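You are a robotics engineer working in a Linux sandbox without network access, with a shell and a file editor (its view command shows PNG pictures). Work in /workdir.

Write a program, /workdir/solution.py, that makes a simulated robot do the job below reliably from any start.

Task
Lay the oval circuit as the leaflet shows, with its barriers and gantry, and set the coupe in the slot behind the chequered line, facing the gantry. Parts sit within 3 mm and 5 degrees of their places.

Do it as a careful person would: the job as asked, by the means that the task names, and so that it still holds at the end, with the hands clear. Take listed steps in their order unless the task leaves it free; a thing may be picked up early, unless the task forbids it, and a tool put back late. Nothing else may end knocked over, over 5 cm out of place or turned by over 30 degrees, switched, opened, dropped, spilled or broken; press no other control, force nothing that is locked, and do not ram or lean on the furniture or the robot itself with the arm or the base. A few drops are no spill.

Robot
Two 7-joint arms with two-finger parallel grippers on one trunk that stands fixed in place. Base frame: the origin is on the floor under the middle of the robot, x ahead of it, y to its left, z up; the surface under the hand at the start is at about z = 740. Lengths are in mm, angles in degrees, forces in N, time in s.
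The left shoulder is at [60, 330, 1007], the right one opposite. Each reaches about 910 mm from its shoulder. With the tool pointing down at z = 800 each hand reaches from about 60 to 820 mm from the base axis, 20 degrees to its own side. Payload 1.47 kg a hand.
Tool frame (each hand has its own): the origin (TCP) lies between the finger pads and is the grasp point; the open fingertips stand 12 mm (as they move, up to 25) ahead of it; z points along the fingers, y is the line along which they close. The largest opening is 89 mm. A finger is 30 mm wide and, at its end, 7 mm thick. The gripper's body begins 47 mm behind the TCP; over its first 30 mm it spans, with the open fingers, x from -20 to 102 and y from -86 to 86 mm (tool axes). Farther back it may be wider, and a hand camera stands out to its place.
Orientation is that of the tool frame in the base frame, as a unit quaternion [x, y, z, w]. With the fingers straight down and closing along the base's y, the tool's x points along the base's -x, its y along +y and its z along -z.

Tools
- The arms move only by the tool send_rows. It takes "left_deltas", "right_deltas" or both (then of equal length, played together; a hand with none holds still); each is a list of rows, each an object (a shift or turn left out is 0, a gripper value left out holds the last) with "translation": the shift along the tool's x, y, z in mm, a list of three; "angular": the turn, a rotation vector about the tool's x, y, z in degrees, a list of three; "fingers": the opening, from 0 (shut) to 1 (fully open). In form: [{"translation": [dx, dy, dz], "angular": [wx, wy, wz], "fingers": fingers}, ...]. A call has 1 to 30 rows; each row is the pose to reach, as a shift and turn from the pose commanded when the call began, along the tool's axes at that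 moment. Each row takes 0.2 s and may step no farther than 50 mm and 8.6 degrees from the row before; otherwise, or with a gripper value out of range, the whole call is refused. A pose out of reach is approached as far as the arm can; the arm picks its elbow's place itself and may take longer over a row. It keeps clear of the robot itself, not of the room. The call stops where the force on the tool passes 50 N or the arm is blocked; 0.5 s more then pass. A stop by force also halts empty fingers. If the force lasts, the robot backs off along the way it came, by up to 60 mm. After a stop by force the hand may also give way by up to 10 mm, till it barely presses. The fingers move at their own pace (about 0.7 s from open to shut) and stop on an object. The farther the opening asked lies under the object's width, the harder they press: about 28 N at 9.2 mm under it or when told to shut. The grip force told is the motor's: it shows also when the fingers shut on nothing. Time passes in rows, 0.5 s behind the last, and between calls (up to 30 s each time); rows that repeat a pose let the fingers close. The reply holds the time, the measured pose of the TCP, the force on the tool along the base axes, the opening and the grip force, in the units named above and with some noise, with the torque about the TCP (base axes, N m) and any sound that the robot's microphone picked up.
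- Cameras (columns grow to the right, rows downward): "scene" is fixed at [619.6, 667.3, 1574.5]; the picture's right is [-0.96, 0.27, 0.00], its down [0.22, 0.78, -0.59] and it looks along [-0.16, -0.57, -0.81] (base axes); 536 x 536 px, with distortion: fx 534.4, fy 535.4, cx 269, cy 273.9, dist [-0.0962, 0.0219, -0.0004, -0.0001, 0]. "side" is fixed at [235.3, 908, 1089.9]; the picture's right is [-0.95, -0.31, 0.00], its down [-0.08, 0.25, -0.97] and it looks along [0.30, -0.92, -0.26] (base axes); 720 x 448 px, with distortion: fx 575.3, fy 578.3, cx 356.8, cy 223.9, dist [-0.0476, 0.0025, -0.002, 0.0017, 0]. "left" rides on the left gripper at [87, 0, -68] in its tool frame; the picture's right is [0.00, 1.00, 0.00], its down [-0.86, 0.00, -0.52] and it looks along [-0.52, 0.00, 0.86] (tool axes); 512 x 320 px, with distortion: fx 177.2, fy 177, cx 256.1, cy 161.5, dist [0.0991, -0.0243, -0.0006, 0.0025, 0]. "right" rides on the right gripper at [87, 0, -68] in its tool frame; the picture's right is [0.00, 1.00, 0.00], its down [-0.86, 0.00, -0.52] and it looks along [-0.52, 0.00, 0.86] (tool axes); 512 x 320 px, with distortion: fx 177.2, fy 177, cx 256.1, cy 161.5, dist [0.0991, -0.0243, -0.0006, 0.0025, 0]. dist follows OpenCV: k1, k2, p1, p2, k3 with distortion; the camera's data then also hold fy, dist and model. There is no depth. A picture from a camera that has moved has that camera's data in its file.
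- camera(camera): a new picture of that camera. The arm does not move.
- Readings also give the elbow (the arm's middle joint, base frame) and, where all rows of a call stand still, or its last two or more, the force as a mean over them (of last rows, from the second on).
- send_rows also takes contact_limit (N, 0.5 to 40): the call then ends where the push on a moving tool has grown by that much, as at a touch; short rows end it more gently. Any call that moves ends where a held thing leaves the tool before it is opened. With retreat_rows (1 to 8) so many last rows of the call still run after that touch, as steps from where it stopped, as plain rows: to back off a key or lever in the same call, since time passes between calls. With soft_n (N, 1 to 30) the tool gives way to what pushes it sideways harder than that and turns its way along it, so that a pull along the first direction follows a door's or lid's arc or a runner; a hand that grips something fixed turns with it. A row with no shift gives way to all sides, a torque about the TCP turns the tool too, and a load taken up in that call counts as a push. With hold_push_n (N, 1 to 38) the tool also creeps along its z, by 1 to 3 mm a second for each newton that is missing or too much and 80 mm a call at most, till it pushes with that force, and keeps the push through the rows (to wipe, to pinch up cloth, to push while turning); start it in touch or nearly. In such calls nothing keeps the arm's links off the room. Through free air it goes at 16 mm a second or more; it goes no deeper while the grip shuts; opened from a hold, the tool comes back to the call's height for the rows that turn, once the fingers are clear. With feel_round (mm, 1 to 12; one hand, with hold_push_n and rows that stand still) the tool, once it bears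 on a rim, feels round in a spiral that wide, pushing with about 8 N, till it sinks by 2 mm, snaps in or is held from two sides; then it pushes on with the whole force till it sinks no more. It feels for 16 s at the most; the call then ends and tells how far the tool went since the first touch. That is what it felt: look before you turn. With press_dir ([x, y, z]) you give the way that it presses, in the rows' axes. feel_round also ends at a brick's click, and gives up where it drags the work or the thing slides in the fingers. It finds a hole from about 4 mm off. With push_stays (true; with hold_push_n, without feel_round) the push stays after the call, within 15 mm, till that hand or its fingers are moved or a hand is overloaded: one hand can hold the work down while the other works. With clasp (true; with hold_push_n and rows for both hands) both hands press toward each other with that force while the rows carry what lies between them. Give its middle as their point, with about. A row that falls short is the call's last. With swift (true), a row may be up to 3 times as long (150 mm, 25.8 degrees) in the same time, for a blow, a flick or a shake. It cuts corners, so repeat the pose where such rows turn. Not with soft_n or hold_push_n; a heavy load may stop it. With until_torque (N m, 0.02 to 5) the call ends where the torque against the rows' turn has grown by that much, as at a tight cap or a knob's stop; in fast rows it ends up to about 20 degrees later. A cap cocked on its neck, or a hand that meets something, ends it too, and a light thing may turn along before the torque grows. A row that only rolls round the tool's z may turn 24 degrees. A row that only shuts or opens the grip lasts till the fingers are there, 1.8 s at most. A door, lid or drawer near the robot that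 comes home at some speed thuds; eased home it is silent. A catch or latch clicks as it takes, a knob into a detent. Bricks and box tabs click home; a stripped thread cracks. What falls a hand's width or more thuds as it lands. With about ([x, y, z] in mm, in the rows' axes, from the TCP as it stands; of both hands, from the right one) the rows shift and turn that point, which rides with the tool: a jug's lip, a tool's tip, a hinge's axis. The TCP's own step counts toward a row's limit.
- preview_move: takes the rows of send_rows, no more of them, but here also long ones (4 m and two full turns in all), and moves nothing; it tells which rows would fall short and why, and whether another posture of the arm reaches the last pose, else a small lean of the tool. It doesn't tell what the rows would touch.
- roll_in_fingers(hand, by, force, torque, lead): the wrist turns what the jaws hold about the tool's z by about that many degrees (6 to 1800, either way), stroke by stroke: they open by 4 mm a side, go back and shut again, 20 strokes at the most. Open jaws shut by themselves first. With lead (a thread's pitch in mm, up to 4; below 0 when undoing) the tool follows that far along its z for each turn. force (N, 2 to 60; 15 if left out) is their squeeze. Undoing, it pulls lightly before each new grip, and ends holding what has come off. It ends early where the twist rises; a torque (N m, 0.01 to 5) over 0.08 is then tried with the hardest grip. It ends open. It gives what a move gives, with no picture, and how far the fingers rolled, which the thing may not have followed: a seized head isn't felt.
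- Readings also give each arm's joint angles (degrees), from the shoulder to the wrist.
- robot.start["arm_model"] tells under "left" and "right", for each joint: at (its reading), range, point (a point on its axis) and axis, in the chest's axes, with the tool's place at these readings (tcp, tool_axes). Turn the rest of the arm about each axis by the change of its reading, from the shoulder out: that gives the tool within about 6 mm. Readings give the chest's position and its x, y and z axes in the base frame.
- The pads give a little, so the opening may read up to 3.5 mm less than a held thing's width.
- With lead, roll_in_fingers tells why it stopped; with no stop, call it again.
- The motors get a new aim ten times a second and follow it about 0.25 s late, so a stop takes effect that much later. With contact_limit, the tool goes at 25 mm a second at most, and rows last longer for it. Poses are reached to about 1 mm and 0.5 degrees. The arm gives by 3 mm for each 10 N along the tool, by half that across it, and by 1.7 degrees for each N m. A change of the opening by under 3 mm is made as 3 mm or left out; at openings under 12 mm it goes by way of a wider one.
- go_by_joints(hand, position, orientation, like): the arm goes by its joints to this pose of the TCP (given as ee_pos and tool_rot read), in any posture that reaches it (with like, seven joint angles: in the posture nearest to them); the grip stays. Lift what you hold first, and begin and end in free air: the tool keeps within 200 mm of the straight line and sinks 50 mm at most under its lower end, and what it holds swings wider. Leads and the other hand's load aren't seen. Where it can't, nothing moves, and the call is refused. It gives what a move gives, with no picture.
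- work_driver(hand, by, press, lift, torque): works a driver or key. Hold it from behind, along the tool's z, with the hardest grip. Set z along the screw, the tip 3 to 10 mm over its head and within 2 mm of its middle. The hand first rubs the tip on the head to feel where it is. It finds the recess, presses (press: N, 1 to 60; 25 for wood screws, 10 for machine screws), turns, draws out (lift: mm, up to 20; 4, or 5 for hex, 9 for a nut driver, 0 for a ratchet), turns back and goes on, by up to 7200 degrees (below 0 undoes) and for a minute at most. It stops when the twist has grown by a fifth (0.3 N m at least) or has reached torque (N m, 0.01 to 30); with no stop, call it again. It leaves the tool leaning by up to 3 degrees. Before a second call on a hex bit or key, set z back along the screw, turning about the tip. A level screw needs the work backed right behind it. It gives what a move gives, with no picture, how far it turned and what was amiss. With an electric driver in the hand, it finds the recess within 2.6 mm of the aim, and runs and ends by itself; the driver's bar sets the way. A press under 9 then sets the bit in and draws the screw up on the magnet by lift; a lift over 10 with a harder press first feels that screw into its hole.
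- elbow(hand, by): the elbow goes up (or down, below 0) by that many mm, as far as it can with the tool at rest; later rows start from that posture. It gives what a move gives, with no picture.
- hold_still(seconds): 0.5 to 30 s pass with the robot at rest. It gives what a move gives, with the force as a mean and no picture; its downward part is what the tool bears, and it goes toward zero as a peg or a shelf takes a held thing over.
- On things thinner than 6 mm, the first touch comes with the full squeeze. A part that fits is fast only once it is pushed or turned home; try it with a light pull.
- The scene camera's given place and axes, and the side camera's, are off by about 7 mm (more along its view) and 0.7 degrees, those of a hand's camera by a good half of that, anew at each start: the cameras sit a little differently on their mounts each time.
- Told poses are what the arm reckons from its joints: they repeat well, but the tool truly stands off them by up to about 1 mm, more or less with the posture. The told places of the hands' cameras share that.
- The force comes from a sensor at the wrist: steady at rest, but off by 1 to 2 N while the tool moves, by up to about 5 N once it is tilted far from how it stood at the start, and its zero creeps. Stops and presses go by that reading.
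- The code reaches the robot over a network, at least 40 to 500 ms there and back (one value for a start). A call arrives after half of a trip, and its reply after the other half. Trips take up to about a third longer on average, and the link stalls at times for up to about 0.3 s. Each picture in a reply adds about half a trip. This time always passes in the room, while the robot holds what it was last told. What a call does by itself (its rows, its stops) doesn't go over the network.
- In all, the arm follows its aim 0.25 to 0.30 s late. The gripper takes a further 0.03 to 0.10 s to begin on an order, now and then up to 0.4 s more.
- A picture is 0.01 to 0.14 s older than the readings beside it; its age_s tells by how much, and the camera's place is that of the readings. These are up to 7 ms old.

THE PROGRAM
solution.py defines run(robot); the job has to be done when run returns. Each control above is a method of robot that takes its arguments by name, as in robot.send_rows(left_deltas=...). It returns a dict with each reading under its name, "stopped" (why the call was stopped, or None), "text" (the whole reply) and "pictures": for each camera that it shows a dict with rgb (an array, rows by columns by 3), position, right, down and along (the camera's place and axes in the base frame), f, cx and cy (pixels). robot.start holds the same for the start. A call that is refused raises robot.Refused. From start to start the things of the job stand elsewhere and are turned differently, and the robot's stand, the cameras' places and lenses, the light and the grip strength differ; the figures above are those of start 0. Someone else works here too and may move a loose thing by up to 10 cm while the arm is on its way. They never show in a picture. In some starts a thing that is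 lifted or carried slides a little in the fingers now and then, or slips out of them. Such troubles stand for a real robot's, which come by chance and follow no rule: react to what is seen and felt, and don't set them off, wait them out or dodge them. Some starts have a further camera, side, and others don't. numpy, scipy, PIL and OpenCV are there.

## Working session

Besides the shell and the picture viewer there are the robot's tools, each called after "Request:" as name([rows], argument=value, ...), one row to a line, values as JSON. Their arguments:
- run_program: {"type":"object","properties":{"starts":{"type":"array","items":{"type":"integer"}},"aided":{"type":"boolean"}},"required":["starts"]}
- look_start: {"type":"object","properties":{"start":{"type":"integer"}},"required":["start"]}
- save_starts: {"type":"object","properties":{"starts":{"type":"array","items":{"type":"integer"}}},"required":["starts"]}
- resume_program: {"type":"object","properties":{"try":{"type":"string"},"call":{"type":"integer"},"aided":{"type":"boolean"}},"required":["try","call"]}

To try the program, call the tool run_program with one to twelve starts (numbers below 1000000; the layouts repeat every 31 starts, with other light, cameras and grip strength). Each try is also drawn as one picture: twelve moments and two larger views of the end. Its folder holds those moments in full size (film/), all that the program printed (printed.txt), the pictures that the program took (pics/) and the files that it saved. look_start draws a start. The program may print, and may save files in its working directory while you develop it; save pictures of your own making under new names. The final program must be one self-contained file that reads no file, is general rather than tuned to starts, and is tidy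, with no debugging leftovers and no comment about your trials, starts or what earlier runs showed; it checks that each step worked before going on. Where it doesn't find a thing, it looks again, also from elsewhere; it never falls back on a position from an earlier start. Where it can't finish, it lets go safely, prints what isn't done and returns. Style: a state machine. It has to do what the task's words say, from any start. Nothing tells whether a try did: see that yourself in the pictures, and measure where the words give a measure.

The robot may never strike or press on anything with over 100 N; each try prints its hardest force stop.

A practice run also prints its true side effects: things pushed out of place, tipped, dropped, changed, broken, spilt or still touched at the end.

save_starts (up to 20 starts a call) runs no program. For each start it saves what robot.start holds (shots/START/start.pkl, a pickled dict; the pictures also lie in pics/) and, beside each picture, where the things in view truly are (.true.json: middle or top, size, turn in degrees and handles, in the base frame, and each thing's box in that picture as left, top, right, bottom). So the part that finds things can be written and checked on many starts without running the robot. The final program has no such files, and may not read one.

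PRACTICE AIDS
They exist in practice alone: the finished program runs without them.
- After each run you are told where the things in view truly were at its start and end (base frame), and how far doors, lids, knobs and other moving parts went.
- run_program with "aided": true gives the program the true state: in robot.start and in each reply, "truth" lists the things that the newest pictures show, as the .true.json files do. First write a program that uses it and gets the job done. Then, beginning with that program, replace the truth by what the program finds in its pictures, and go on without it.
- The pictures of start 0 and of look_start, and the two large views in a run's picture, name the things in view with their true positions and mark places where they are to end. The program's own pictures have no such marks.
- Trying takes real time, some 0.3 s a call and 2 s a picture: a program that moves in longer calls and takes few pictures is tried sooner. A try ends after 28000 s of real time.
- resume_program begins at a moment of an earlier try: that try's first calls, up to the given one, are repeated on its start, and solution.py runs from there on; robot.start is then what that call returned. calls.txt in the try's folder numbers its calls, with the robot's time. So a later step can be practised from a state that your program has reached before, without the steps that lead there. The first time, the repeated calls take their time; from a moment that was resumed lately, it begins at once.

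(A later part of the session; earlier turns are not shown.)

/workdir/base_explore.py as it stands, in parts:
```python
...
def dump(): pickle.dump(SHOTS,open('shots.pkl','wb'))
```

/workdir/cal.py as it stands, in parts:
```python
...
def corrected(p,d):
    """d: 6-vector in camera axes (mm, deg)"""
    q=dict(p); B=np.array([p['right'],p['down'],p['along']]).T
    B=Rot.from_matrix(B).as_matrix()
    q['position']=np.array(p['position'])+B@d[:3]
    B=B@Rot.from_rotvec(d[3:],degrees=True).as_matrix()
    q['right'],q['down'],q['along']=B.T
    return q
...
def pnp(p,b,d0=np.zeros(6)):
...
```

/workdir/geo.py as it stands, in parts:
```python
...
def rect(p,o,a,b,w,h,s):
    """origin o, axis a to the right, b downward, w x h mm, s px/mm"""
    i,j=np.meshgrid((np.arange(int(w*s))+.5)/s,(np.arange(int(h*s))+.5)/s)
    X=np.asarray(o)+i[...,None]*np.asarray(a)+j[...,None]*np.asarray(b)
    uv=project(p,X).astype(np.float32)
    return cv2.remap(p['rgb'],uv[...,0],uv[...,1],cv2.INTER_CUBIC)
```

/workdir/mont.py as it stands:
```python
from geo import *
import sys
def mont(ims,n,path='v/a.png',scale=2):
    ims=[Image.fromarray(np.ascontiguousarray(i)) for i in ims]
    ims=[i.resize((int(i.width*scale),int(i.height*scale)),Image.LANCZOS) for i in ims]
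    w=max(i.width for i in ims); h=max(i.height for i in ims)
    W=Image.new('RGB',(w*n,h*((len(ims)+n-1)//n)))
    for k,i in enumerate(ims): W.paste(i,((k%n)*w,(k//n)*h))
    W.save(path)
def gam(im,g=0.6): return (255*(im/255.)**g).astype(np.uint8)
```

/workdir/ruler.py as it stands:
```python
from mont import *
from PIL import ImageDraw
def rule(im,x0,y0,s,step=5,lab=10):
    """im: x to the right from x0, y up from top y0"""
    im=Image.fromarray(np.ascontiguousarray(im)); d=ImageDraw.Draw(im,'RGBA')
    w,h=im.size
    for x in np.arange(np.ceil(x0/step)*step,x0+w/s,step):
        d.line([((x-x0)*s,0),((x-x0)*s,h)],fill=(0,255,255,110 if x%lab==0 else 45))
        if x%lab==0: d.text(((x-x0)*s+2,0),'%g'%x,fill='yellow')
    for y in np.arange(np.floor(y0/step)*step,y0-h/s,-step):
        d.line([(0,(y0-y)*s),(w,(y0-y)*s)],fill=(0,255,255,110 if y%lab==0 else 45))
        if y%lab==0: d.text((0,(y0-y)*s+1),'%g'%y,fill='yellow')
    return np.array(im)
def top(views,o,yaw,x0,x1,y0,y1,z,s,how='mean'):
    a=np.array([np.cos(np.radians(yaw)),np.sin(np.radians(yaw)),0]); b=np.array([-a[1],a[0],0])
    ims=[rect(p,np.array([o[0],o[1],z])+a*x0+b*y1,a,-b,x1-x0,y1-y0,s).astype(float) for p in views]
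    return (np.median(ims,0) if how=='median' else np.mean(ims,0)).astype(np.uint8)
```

```bash
cd /workdir; cat $(ls -d runs/*start6 | tail -1)/printed.txt | grep -v "^right at\|^left at" | cut -c1-260
```

```text
GJ left [519.5 350.8 899.8] want [  -2.5    2.9    0.   125.2   -0.    51.9 -162.5] got [7.7, 2.7, -10.4, 125.6, 0.7, 51.6, -163.2] t 1.8 None
GJ right [ 519.5 -329.9  900.2] want [  -0.     2.7    0.   125.4    0.    51.9 -160. ] got [0.0, 2.8, 0.1, 125.2, -0.2, 52.1, -160.0] t 4.2 None
GJ right [ 603.8 -397.5  808.4] want [  -7.7   53.9    0.    61.8    1.2   95.5 -177.9] got [-11.1, 53.9, 5.9, 61.9, -2.6, 95.3, -175.6] t 6.2 None
GJ right [ 581.8 -394.4  809.3] want [  -7.    22.8    0.   114.8    0.    42.5 -177. ] got [-13.9, 22.9, 7.2, 114.9, -4.0, 42.5, -174.4] t 8.1 None
GJ right [ 576.5 -403.6  809.8] want [  -8.2   22.1    0.   115.9    0.1   42.1 -138.3] got [-8.9, 22.2, 0.8, 115.7, -0.2, 42.4, -137.7] t 9.7 None
GJ right [ 565.  -408.5  809.5] want [ -8.9  20.4   0.  118.5   0.2  41.1 -99. ] got [-9.6, 20.4, 0.7, 118.5, -0.3, 41.1, -98.6] t 11.4 None
GJ right [ 565.3 -426.   812.2] want [ -20.    26.8    0.   108.8   29.3   57.6 -128.8] got [-19.1, 26.7, -0.9, 108.9, 29.8, 57.4, -129.0] t 12.8 None
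GJ right [ 552.8 -403.4  809.3] want [ -8.5  18.4   0.  121.6   0.1  40.  -53.6] got [-7.8, 18.5, -0.7, 121.5, 0.4, 40.0, -53.7] t 15.2 None
GJ right [ 552.4 -378.2  809.6] want [ -5.7  17.9   0.  122.3  -0.1  39.7  39.4] got [-5.0, 17.9, -0.6, 122.3, 0.3, 39.8, 39.2] t 17.9 None
GJ right [ 565.4 -373.3  809.8] want [ -4.9  19.7   0.  119.5  -0.1  40.7  85.2] got [-5.6, 19.8, 0.7, 119.4, -0.2, 40.7, 85.3] t 19.7 None
GJ right [ 540.3 -381.7  890.1] want [ -11.1   -2.8    0.   145.7  -55.3    6.1 -117.4] got [-13.2, -2.8, 2.3, 145.8, -55.1, 6.0, -117.7] t 25.8 None
GJ right [ 564.7 -367.5  891.4] want [  7.5  15.    0.  114.  -35.6  60.9 -62. ] got [6.5, 14.8, 1.2, 114.2, -36.1, 60.8, -61.6] t 30.0 None
GJ right [ 618.6 -221.5  883.3] want [ 11.7  11.9   0.  127.5  40.5  14.3 124.6] got [14.0, 12.0, -2.2, 127.3, 41.8, 14.6, 123.5] t 36.5 None
GJ left [527.1 326.2 906. ] want [ -2.6  -8.    0.  147.2 -73.7  11.2 -92.9] got [2.1, -8.1, -4.6, 147.2, -75.2, 11.9, -91.8] t 40.9 None
GJ left [564.5 290.6 909.6] want [ 19.7  19.6   0.  105.8 -38.   73.8 -53.1] got [18.8, 19.7, 1.0, 105.7, -38.2, 74.3, -52.8] t 45.3 None
GJ left [591.8 313.9 917. ] want [  9.4  34.3   0.   77.5 -16.3  92.3 -32.7] got [9.6, 34.3, -0.5, 77.4, -16.0, 92.4, -32.9] t 48.9 None
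GJ left [565.2 340.2 927. ] want [ -1.1   9.    0.  112.8   0.   58.2  -1.1] got [3.3, 9.2, -4.6, 112.5, 0.8, 58.5, -1.6] t 52.9 None
GJ left [580.3 354.1 924.6] want [-5.8 20.8  0.  95.6  8.  75.4 31.3] got [-5.6, 20.8, -0.6, 95.5, 8.5, 75.4, 31.3] t 56.7 None
GJ left [449.8 399.4 950.3] want [ -10.1  -12.8    0.   133.5   -0.    59.4 -160.2] got [-10.5, -12.9, 0.3, 133.4, 0.2, 59.5, -160.3] t 63.3 None
GJ right [ 430.8 -196.8  879.8] want [ 19.8  -7.3   0.  140.4   0.   46.9  23.8] got [16.4, -7.1, 3.3, 140.2, 0.6, 47.1, 23.4] t 67.1 None
grip 57.7 27.6 [-0.6 -0.2 -0.1]
lift 57.7 28.1 [-0.3 -0.1 -0.9]
GJ right [ 540.5 -150.3  880.4] want [ 20.5  13.7   0.  114.9   0.   51.5 -24.5] got [20.2, 13.8, 0.3, 114.6, 0.0, 51.7, -24.4] t 75.2 None
[-0.2 -0.3 -0.8]
DOWN left 0.705246170202031 [0.3 0.4 1.6] 1.0]]
GJ right [ 623.3 -215.2  879.4] want [ 11.5  24.8   0.   98.7   0.   56.5 -78.5] got [10.3, 24.8, 1.4, 98.8, -0.4, 56.3, -78.4] t 86.4 None
grip 3.6 25.3 [-0.2 -0.1 -0.1]
lift 3.6 25.2 [-0.1 -0.1 -0.3]
GJ right [ 559.8 -169.9  879.9] want [ 17.7  15.8   0.  111.9   0.   52.3 -27.3] got [19.4, 15.8, -1.7, 111.9, 0.5, 52.3, -27.6] t 94.5 None
[-0.3 -0.1 -0.2]
DOWN left -0.004099772151676007 [-0.5 -0.5  3. ] 1.0]]
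GJ right [ 564.3 -391.1  879.6] want [ -6.9  13.    0.  115.8   0.   51.2 -96.9] got [-7.1, 12.8, 0.1, 116.1, 0.2, 51.0, -97.1] t 105.4 None
grip 32.5 28.4 [ 0.7 -0.3  0.2]
lift 32.5 27.8 [-0.3  0.  -0.3]
GJ right [479.7 -60.  960. ] want [ 32.7   6.    0.  111.    0.   63.   32.7] got [28.8, 5.9, 4.1, 111.1, -0.6, 62.9, 32.9] t 115.0 None
GJ left [479.8   6.5 984.2] want [ 20.3   1.8   0.  127.2  75.1  56.2  61.3] got [6.7, 1.8, 13.8, 127.2, 74.6, 55.7, 61.5] t 120.1 None
GJ left [479.7  15.8 959.3] want [ 12.6  11.1   0.  130.6  92.9  73.5  39.2] got [12.8, 11.0, -0.1, 130.5, 92.8, 73.5, 39.4] t 121.4 None
GJ left [449.9 400.  950. ] want [ -10.1  -12.8    0.   133.5   -0.    59.4 -160.2] got [-8.8, -13.1, -1.3, 133.7, -0.2, 59.2, -159.8] t 126.3 None
GJ right [565.2 -12.2 879.7] want [ 32.2  28.9   0.   92.4   0.   58.7 -57.8] got [31.5, 28.9, 0.8, 92.4, -0.2, 58.6, -57.4] t 128.9 None
[-0.3 -0.1 -0.5]
STOP stopped in row 8 (right hand): the force on the tool changed by as much as was asked; the commanded pose now lies on the row's line, as far along as the tool got
DOWN left 2.553763205741575 [-0.2 -0.5  0.4] topped in row 8 (right hand): the force on the tool changed by as much as was asked; the commanded pose now lies on the row's line, as far along as the tool got
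GJ right [ 450.3 -330.5  950.5] want [  -0.   -14.1    0.   134.7    0.    59.4 -150. ] got [1.5, -13.9, -1.5, 134.3, -0.4, 59.8, -149.8] t 139.3 None
GJ left [565.1 339.8 879.4] want [ -1.1  12.4   0.  116.6   0.   51.  178.9] got [15.5, 13.1, -17.5, 116.4, 5.2, 51.4, 175.1] t 147.4 None
grip 56.7 27.7 [-0.1  0.   0.4]
lift 56.7 28.6 [-0.3 -0.1  0.3]
GJ left [480.2  60.5 959.9] want [ 32.8   6.    0.  110.9   0.   63.  -57.3] got [26.5, 6.1, 6.4, 110.9, -0.6, 63.2, -56.9] t 158.7 None
REFUSED it found no way there; nothing moved
GJ right [480.  -17.6 915.1] want [  9.8  23.2   0.  129.2  98.3  84.5  27.2] got [9.0, 23.2, 0.9, 129.3, 98.2, 84.2, 27.2] t 162.9 None
GJ right [ 449.9 -330.1  950.1] want [  -0.   -14.1    0.   134.7    0.    59.4 -150. ] got [2.2, -14.1, -2.2, 134.6, -0.3, 59.5, -150.0] t 167.3 None
GJ left [564.7 -71.3 880.1] want [ 38.5  39.2   0.   75.8   0.   65.  -51.5] got [36.7, 39.2, 2.5, 75.7, -1.6, 65.2, -50.7] t 168.9 None
[-0.5  0.3 -0.1]
STOP stopped in row 7 (left hand): the force on the tool changed by as much as was asked; the commanded pose now lies on the row's line, as far along as the tool got
DOWN left 7.912867083610422 [-0.3  0.1  0.4] topped in row 7 (left hand): the force on the tool changed by as much as was asked; the commanded pose now lies on the row's line, as far along as the tool got
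```

```bash
cd /workdir; python3 -c "
from mont import *
S=pickle.load(open('runs/007_start6/shots.pkl','rb'))
print([(i,s['tag']) for i,s in enumerate(S)])
mont([gam(S[k]['rgb'][70:250,140:370],.8) for k in range(0,12)],4,scale=2.2)
mont([gam(S[k]['rgb'],.7) for k in (18,20,23,26,28,31)],2,'v/b.png',scale=1.8)
"
```

```text
[(0, 'coupe'), (1, 'coupe'), (2, 'coupe'), (3, 'coupe'), (4, 'coupe'), (5, 'coupe'), (6, 'coupe'), (7, 'coupe'), (8, 'coupe'), (9, 'coupe'), (10, 'barrier'), (11, 'gantry'), (12, 'gantry'), (13, 'gantry'), (14, 'gantry'), (15, 'gantry'), (16, 'curve_above'), (17, 'curve_round'), (18, 'curve_gripped'), (19, 'curve_lifted'), (20, 'curve_hover'), (21, 'curve_down'), (22, 'curve_open'), (23, 'curve_after'), (24, 'barrier_above'), (25, 'barrier_round'), (26, 'barrier_gripped'), (27, 'barrier_lifted'), (28, 'barrier_hover'), (29, 'barrier_down'), (30, 'barrier_open'), (31, 'barrier_after'), (32, 'coupe_above'), (33, 'coupe_round'), (34, 'coupe_gripped'), (35, 'coupe_lifted'), (36, 'coupe_side'), (37, 'coupe_side'), (38, 'coupe_hover'), (39, 'coupe_down'), (40, 'coupe_open'), (41, 'coupe_after'), (42, 'gantry_above'), (43, 'gantry_round'), (44, 'gantry_gripped'), (45, 'gantry_lifted'), (46, 'gantry_side'), (47, 'gantry_hover'), (48, 'gantry_down'), (49, 'gantry_open'), (50, 'gantry_after')]
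```

View /workdir/v/a.png

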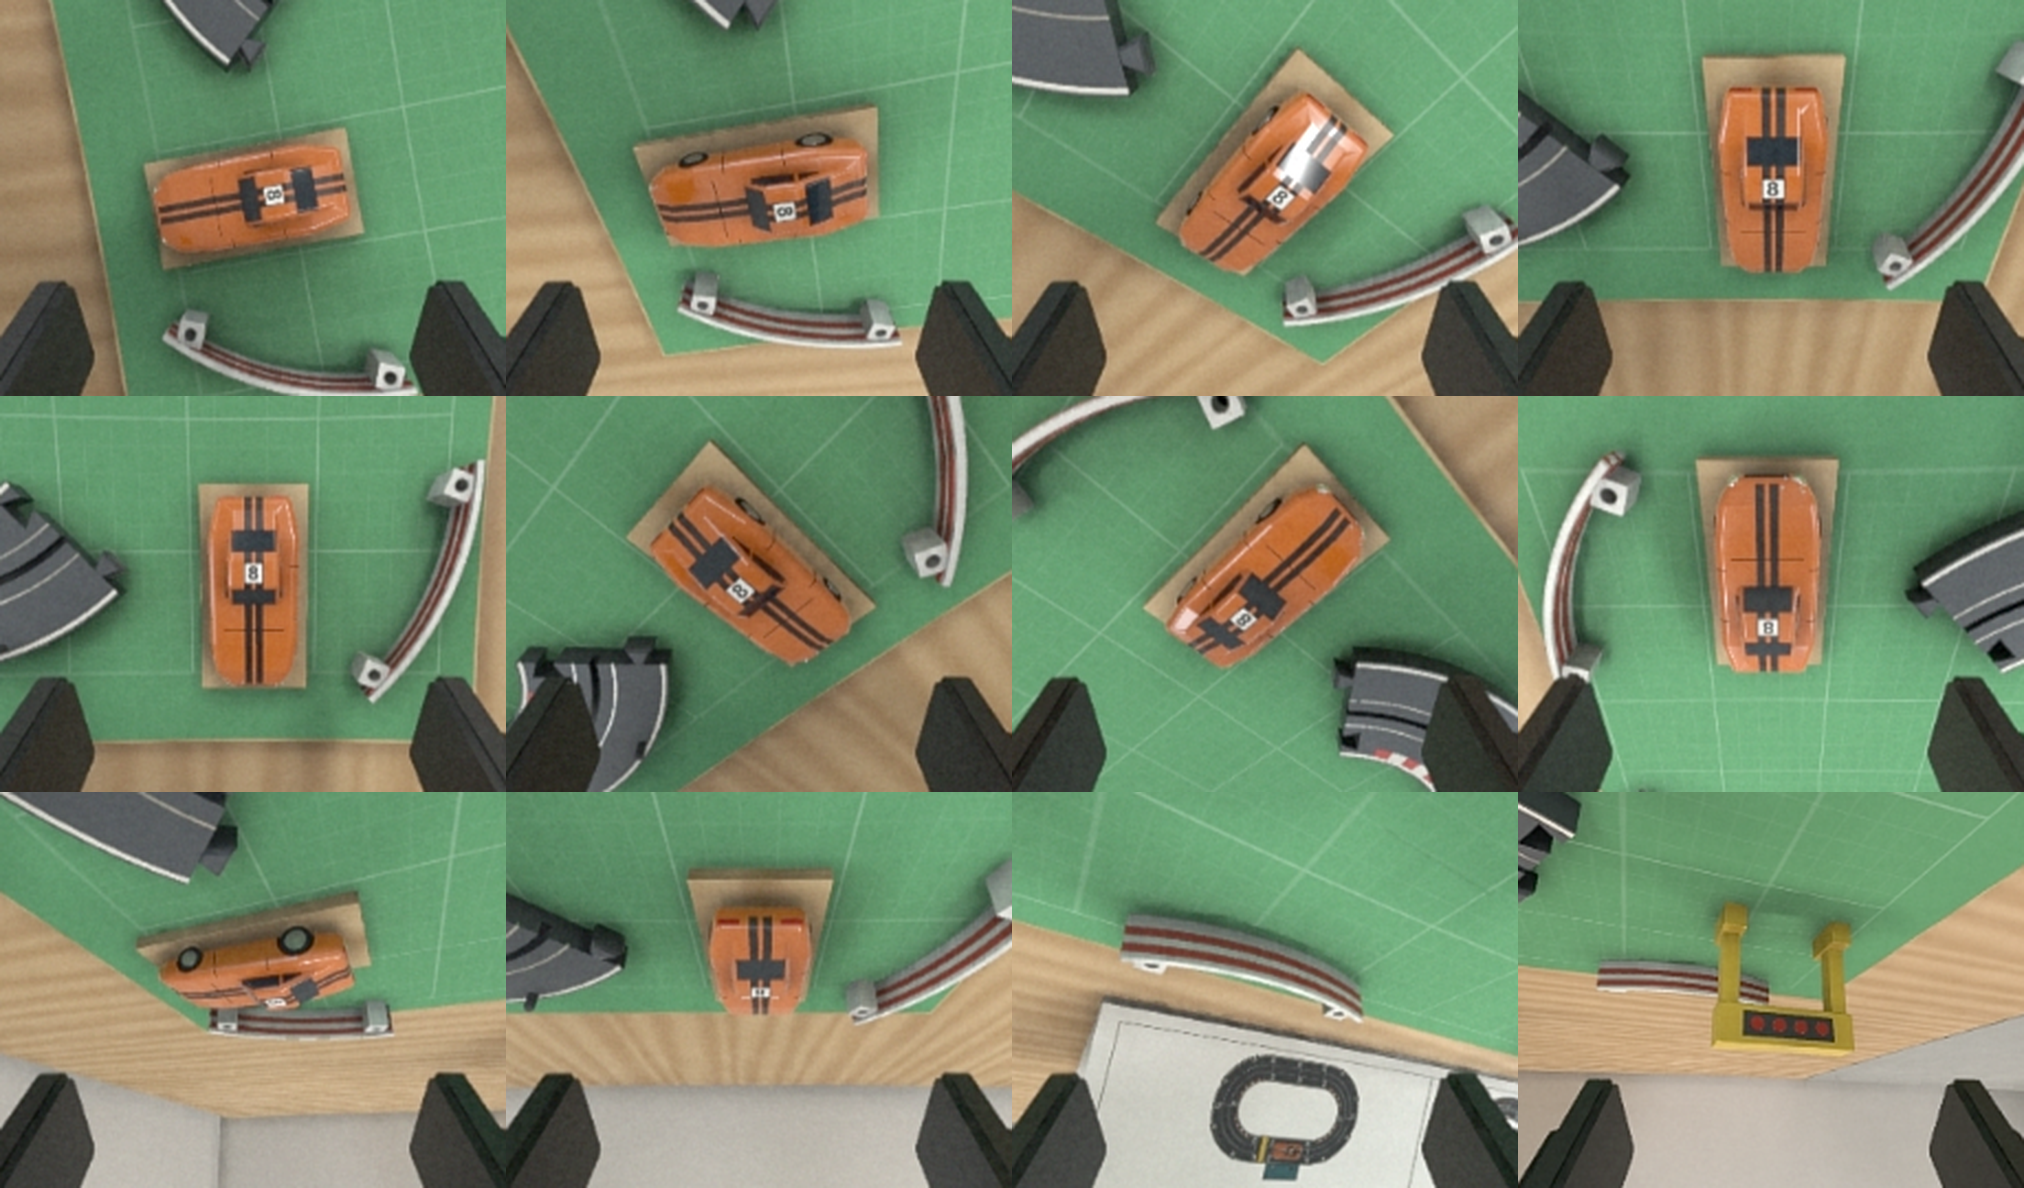

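View /workdir/v/b.png

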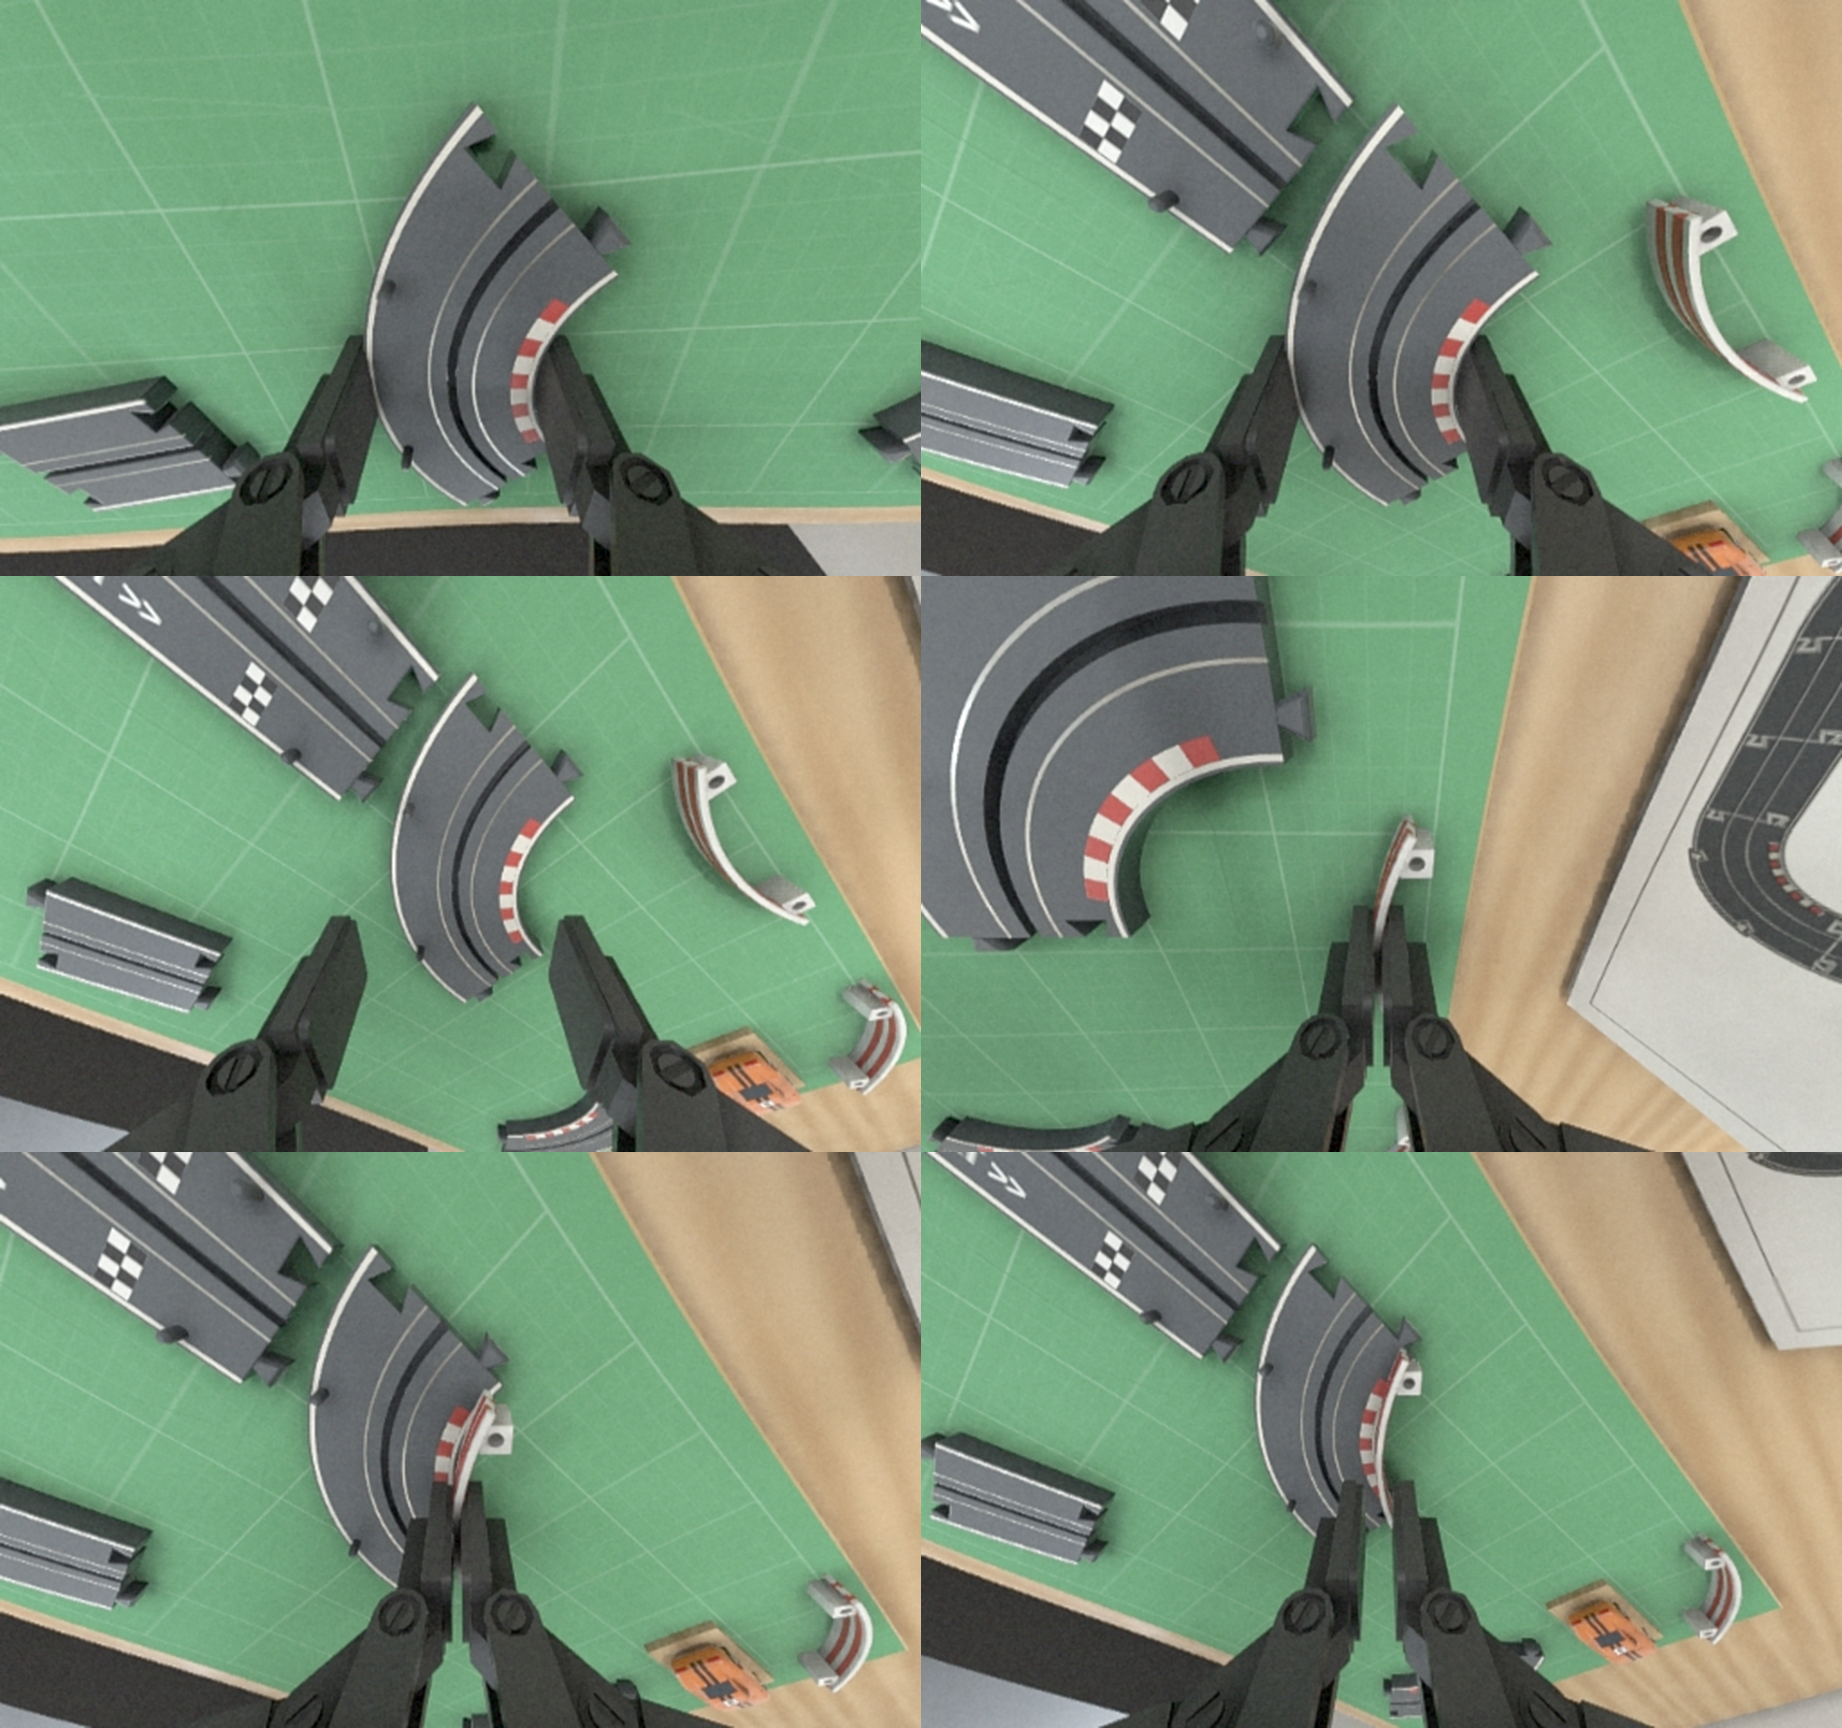

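```bash
cd /workdir; python3 -c "
from mont import *
S=pickle.load(open('runs/007_start6/shots.pkl','rb'))
mont([gam(S[k]['rgb'][70:290,126:386],.7) for k in (34,38,39,41,44,47,48,49)],4,scale=1.9)
mont([gam(S[k]['rgb'][90:230,166:346][::-1,::-1],.6) for k in (36,37,46,12,13,15)],3,'v/b.png',scale=3.6)
"
```

```text
(no output)
```

View /workdir/v/a.png

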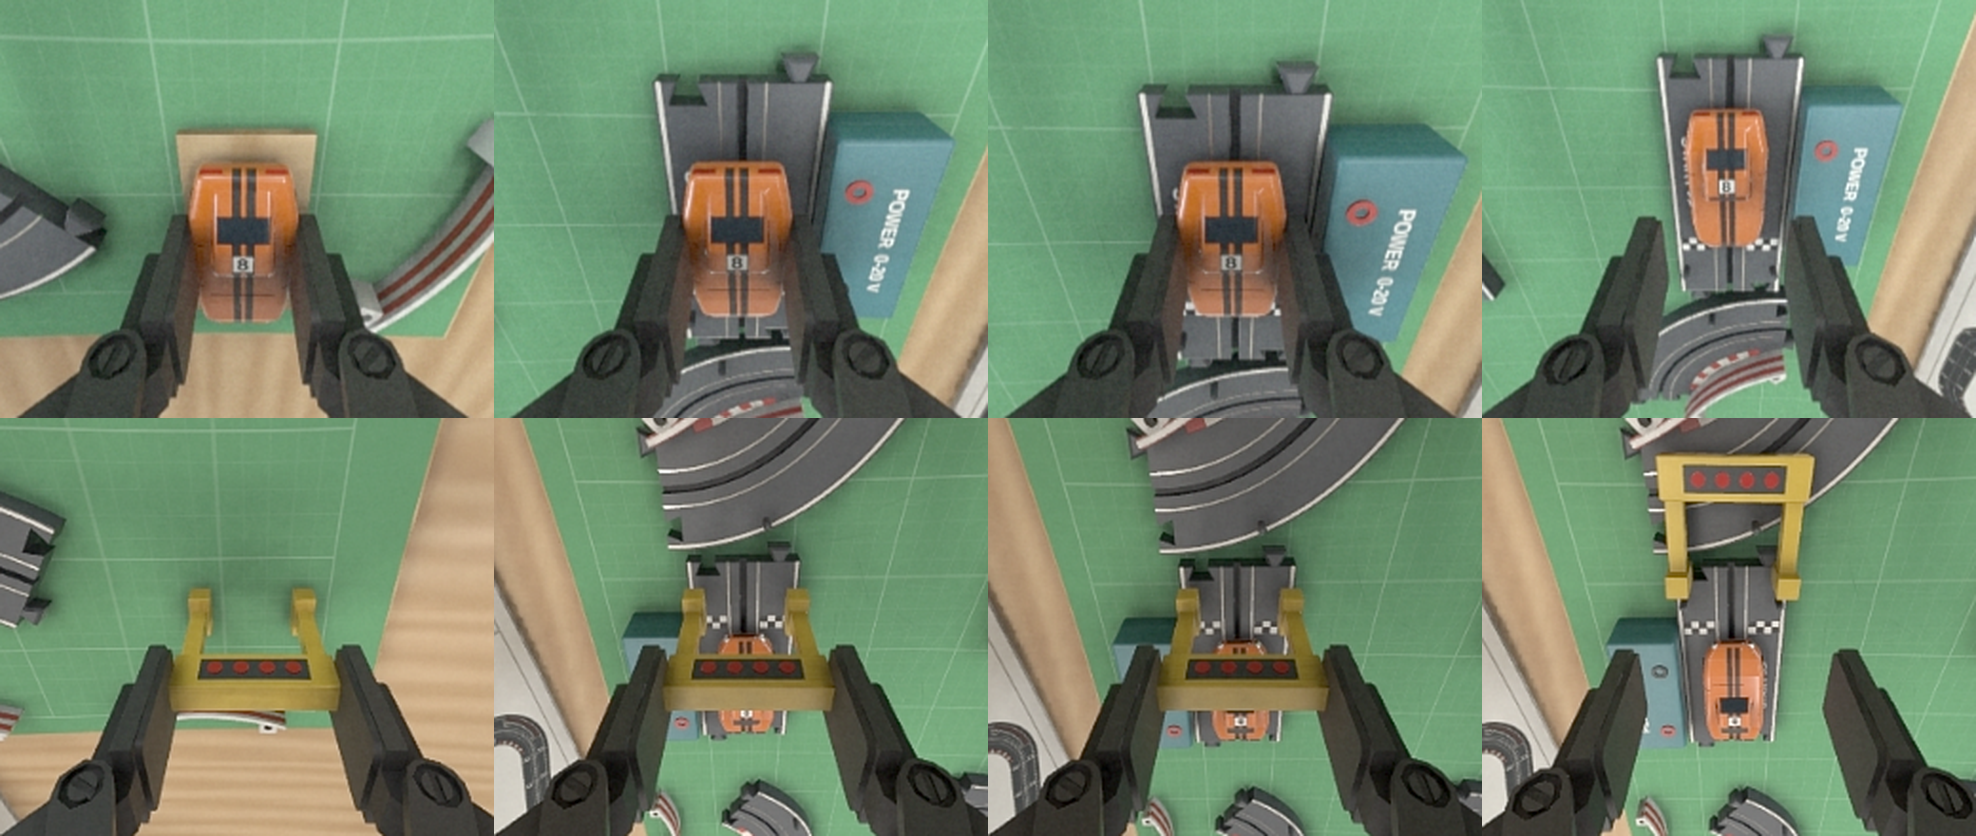

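View /workdir/v/b.png

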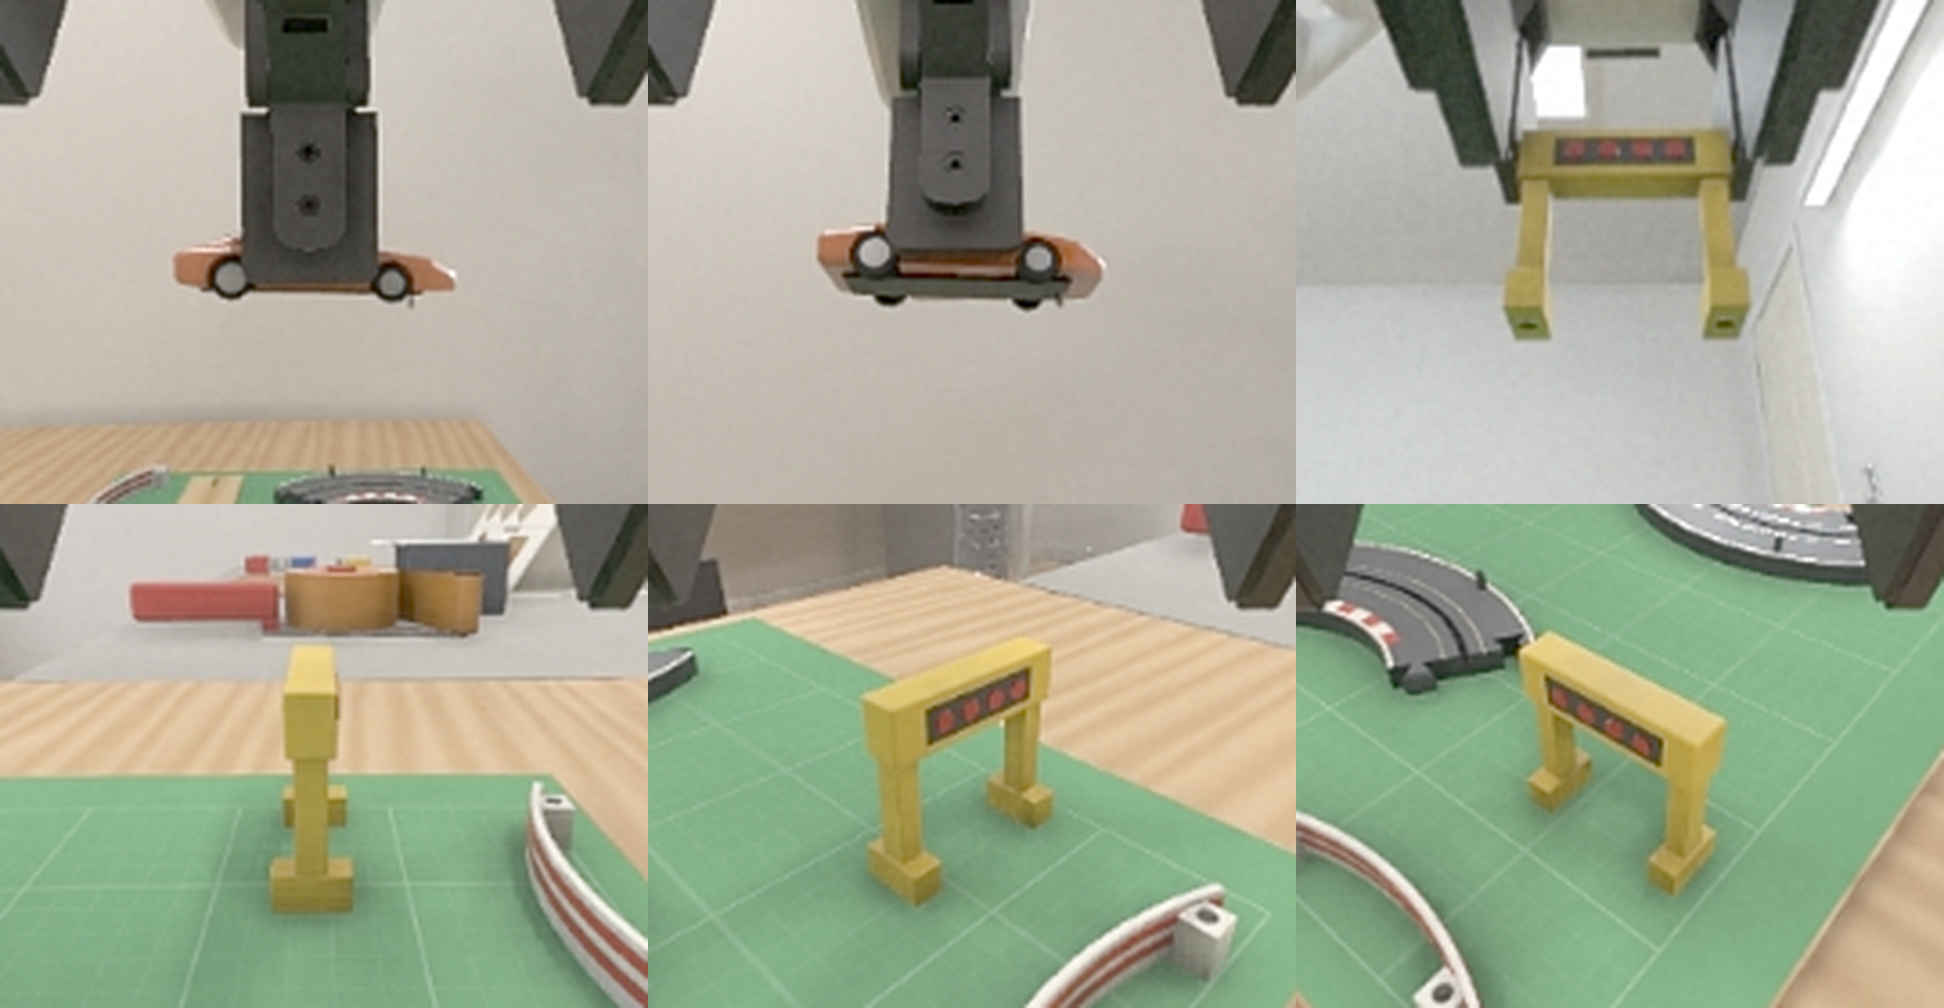

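```bash
cd /workdir; cat > cal7.py <<'E'
from cal import *
S=pickle.load(open('runs/007_start6/shots.pkl','rb')); out=[]
b=[490,-25,746]
d0={'right':pnp(S[3],b)[0],'left':pnp(S[14],b)[0]}
for k,p in enumerate(S):
    if 'side' in p['tag']: d,sg,n,sd=d0[p['cam']],0,0,0
    else: d,sg,n,sd=pnp(p,b,d0[p['cam']])
    if k%4==0: print(k,p['cam'],p['tag'],d,round(sg,2),n,sd)
    out.append(dict(corrected(p,d),k=k))
pickle.dump(out,open('cal7.pkl','wb'))
E
python3 cal7.py; python3 -c "
from ruler import *
C=pickle.load(open('cal7.pkl','rb'))
s=11
ims=[]
for k in (11,42,44):
    ims.append(rule(gam(rect(C[k],[565-6,340+35,746+62],[0,-1,0],[0,0,-1],70,66,s),.7),-35,62,s,2,10))
ims.append(rule(gam(rect(C[12],[565-35,340-28.5,746+62],[1,0,0],[0,0,-1],70,66,s),.7),-35,62,s,2,10))
ims.append(rule(gam(rect(C[11],[565-10,340+35,746+62],[0,-1,0],[0,0,-1],70,66,s),.7),-35,62,s,2,10))
ims.append(rule(gam(top([C[k] for k in (13,14,15)],[565,340],-90,-35,35,-33,33,802,s,'median'),.7),-35,33,s,2,10))
mont(ims,3,scale=0.9)
"
```

```text
0 right coupe [ 1.77  0.18  6.82 -0.4  -0.03  0.16] 0.17 207 [0.08 0.09 0.06 0.03 0.02 0.01]
4 right coupe [ 0.7  -0.07  6.84 -0.42 -0.13  0.08] 0.17 198 [0.07 0.11 0.06 0.04 0.02 0.01]
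8 right coupe [ 0.82 -0.95  5.89 -0.62 -0.01  0.11] 0.15 120 [0.05 0.06 0.04 0.03 0.02 0.01]
12 left gantry [-3.01 -3.07 -3.35 -0.46 -0.13  0.3 ] 0.13 201 [0.06 0.04 0.05 0.02 0.02 0.01]
16 right curve_above [ 1.66  0.09  7.31 -0.89  0.02  0.16] 0.21 302 [0.04 0.04 0.02 0.01 0.01 0.01]
20 right curve_hover [ 1.18 -0.28  7.34 -0.83 -0.16  0.07] 0.17 285 [0.03 0.03 0.02 0.01 0.01 0.01]
24 right barrier_above [ 1.01 -0.3   7.23 -0.59 -0.25  0.05] 0.14 257 [0.04 0.05 0.04 0.01 0.01 0.01]
28 right barrier_hover [ 1.05  0.12  7.45 -0.78 -0.15  0.06] 0.16 339 [0.03 0.03 0.02 0.01 0.01 0.01]
32 right coupe_above [ 1.18 -0.32  6.99 -0.49 -0.32 -0.02] 0.11 133 [0.05 0.06 0.04 0.03 0.02 0.01]
36 left coupe_side [-0.55 -3.11 -2.28 -0.19 -0.06  0.56] 0 0 0
40 right coupe_open [ 0.95 -0.35  7.1  -0.74 -0.16  0.01] 0.2 192 [0.05 0.04 0.03 0.02 0.02 0.01]
44 left gantry_gripped [-3.26 -1.82 -1.32 -0.25  0.24  0.75] 0.18 186 [0.07 0.07 0.05 0.03 0.02 0.01]
48 left gantry_down [-1.21 -4.07 -2.87 -0.36 -0.08  0.51] 0.15 292 [0.04 0.04 0.02 0.01 0.01 0.01]
```

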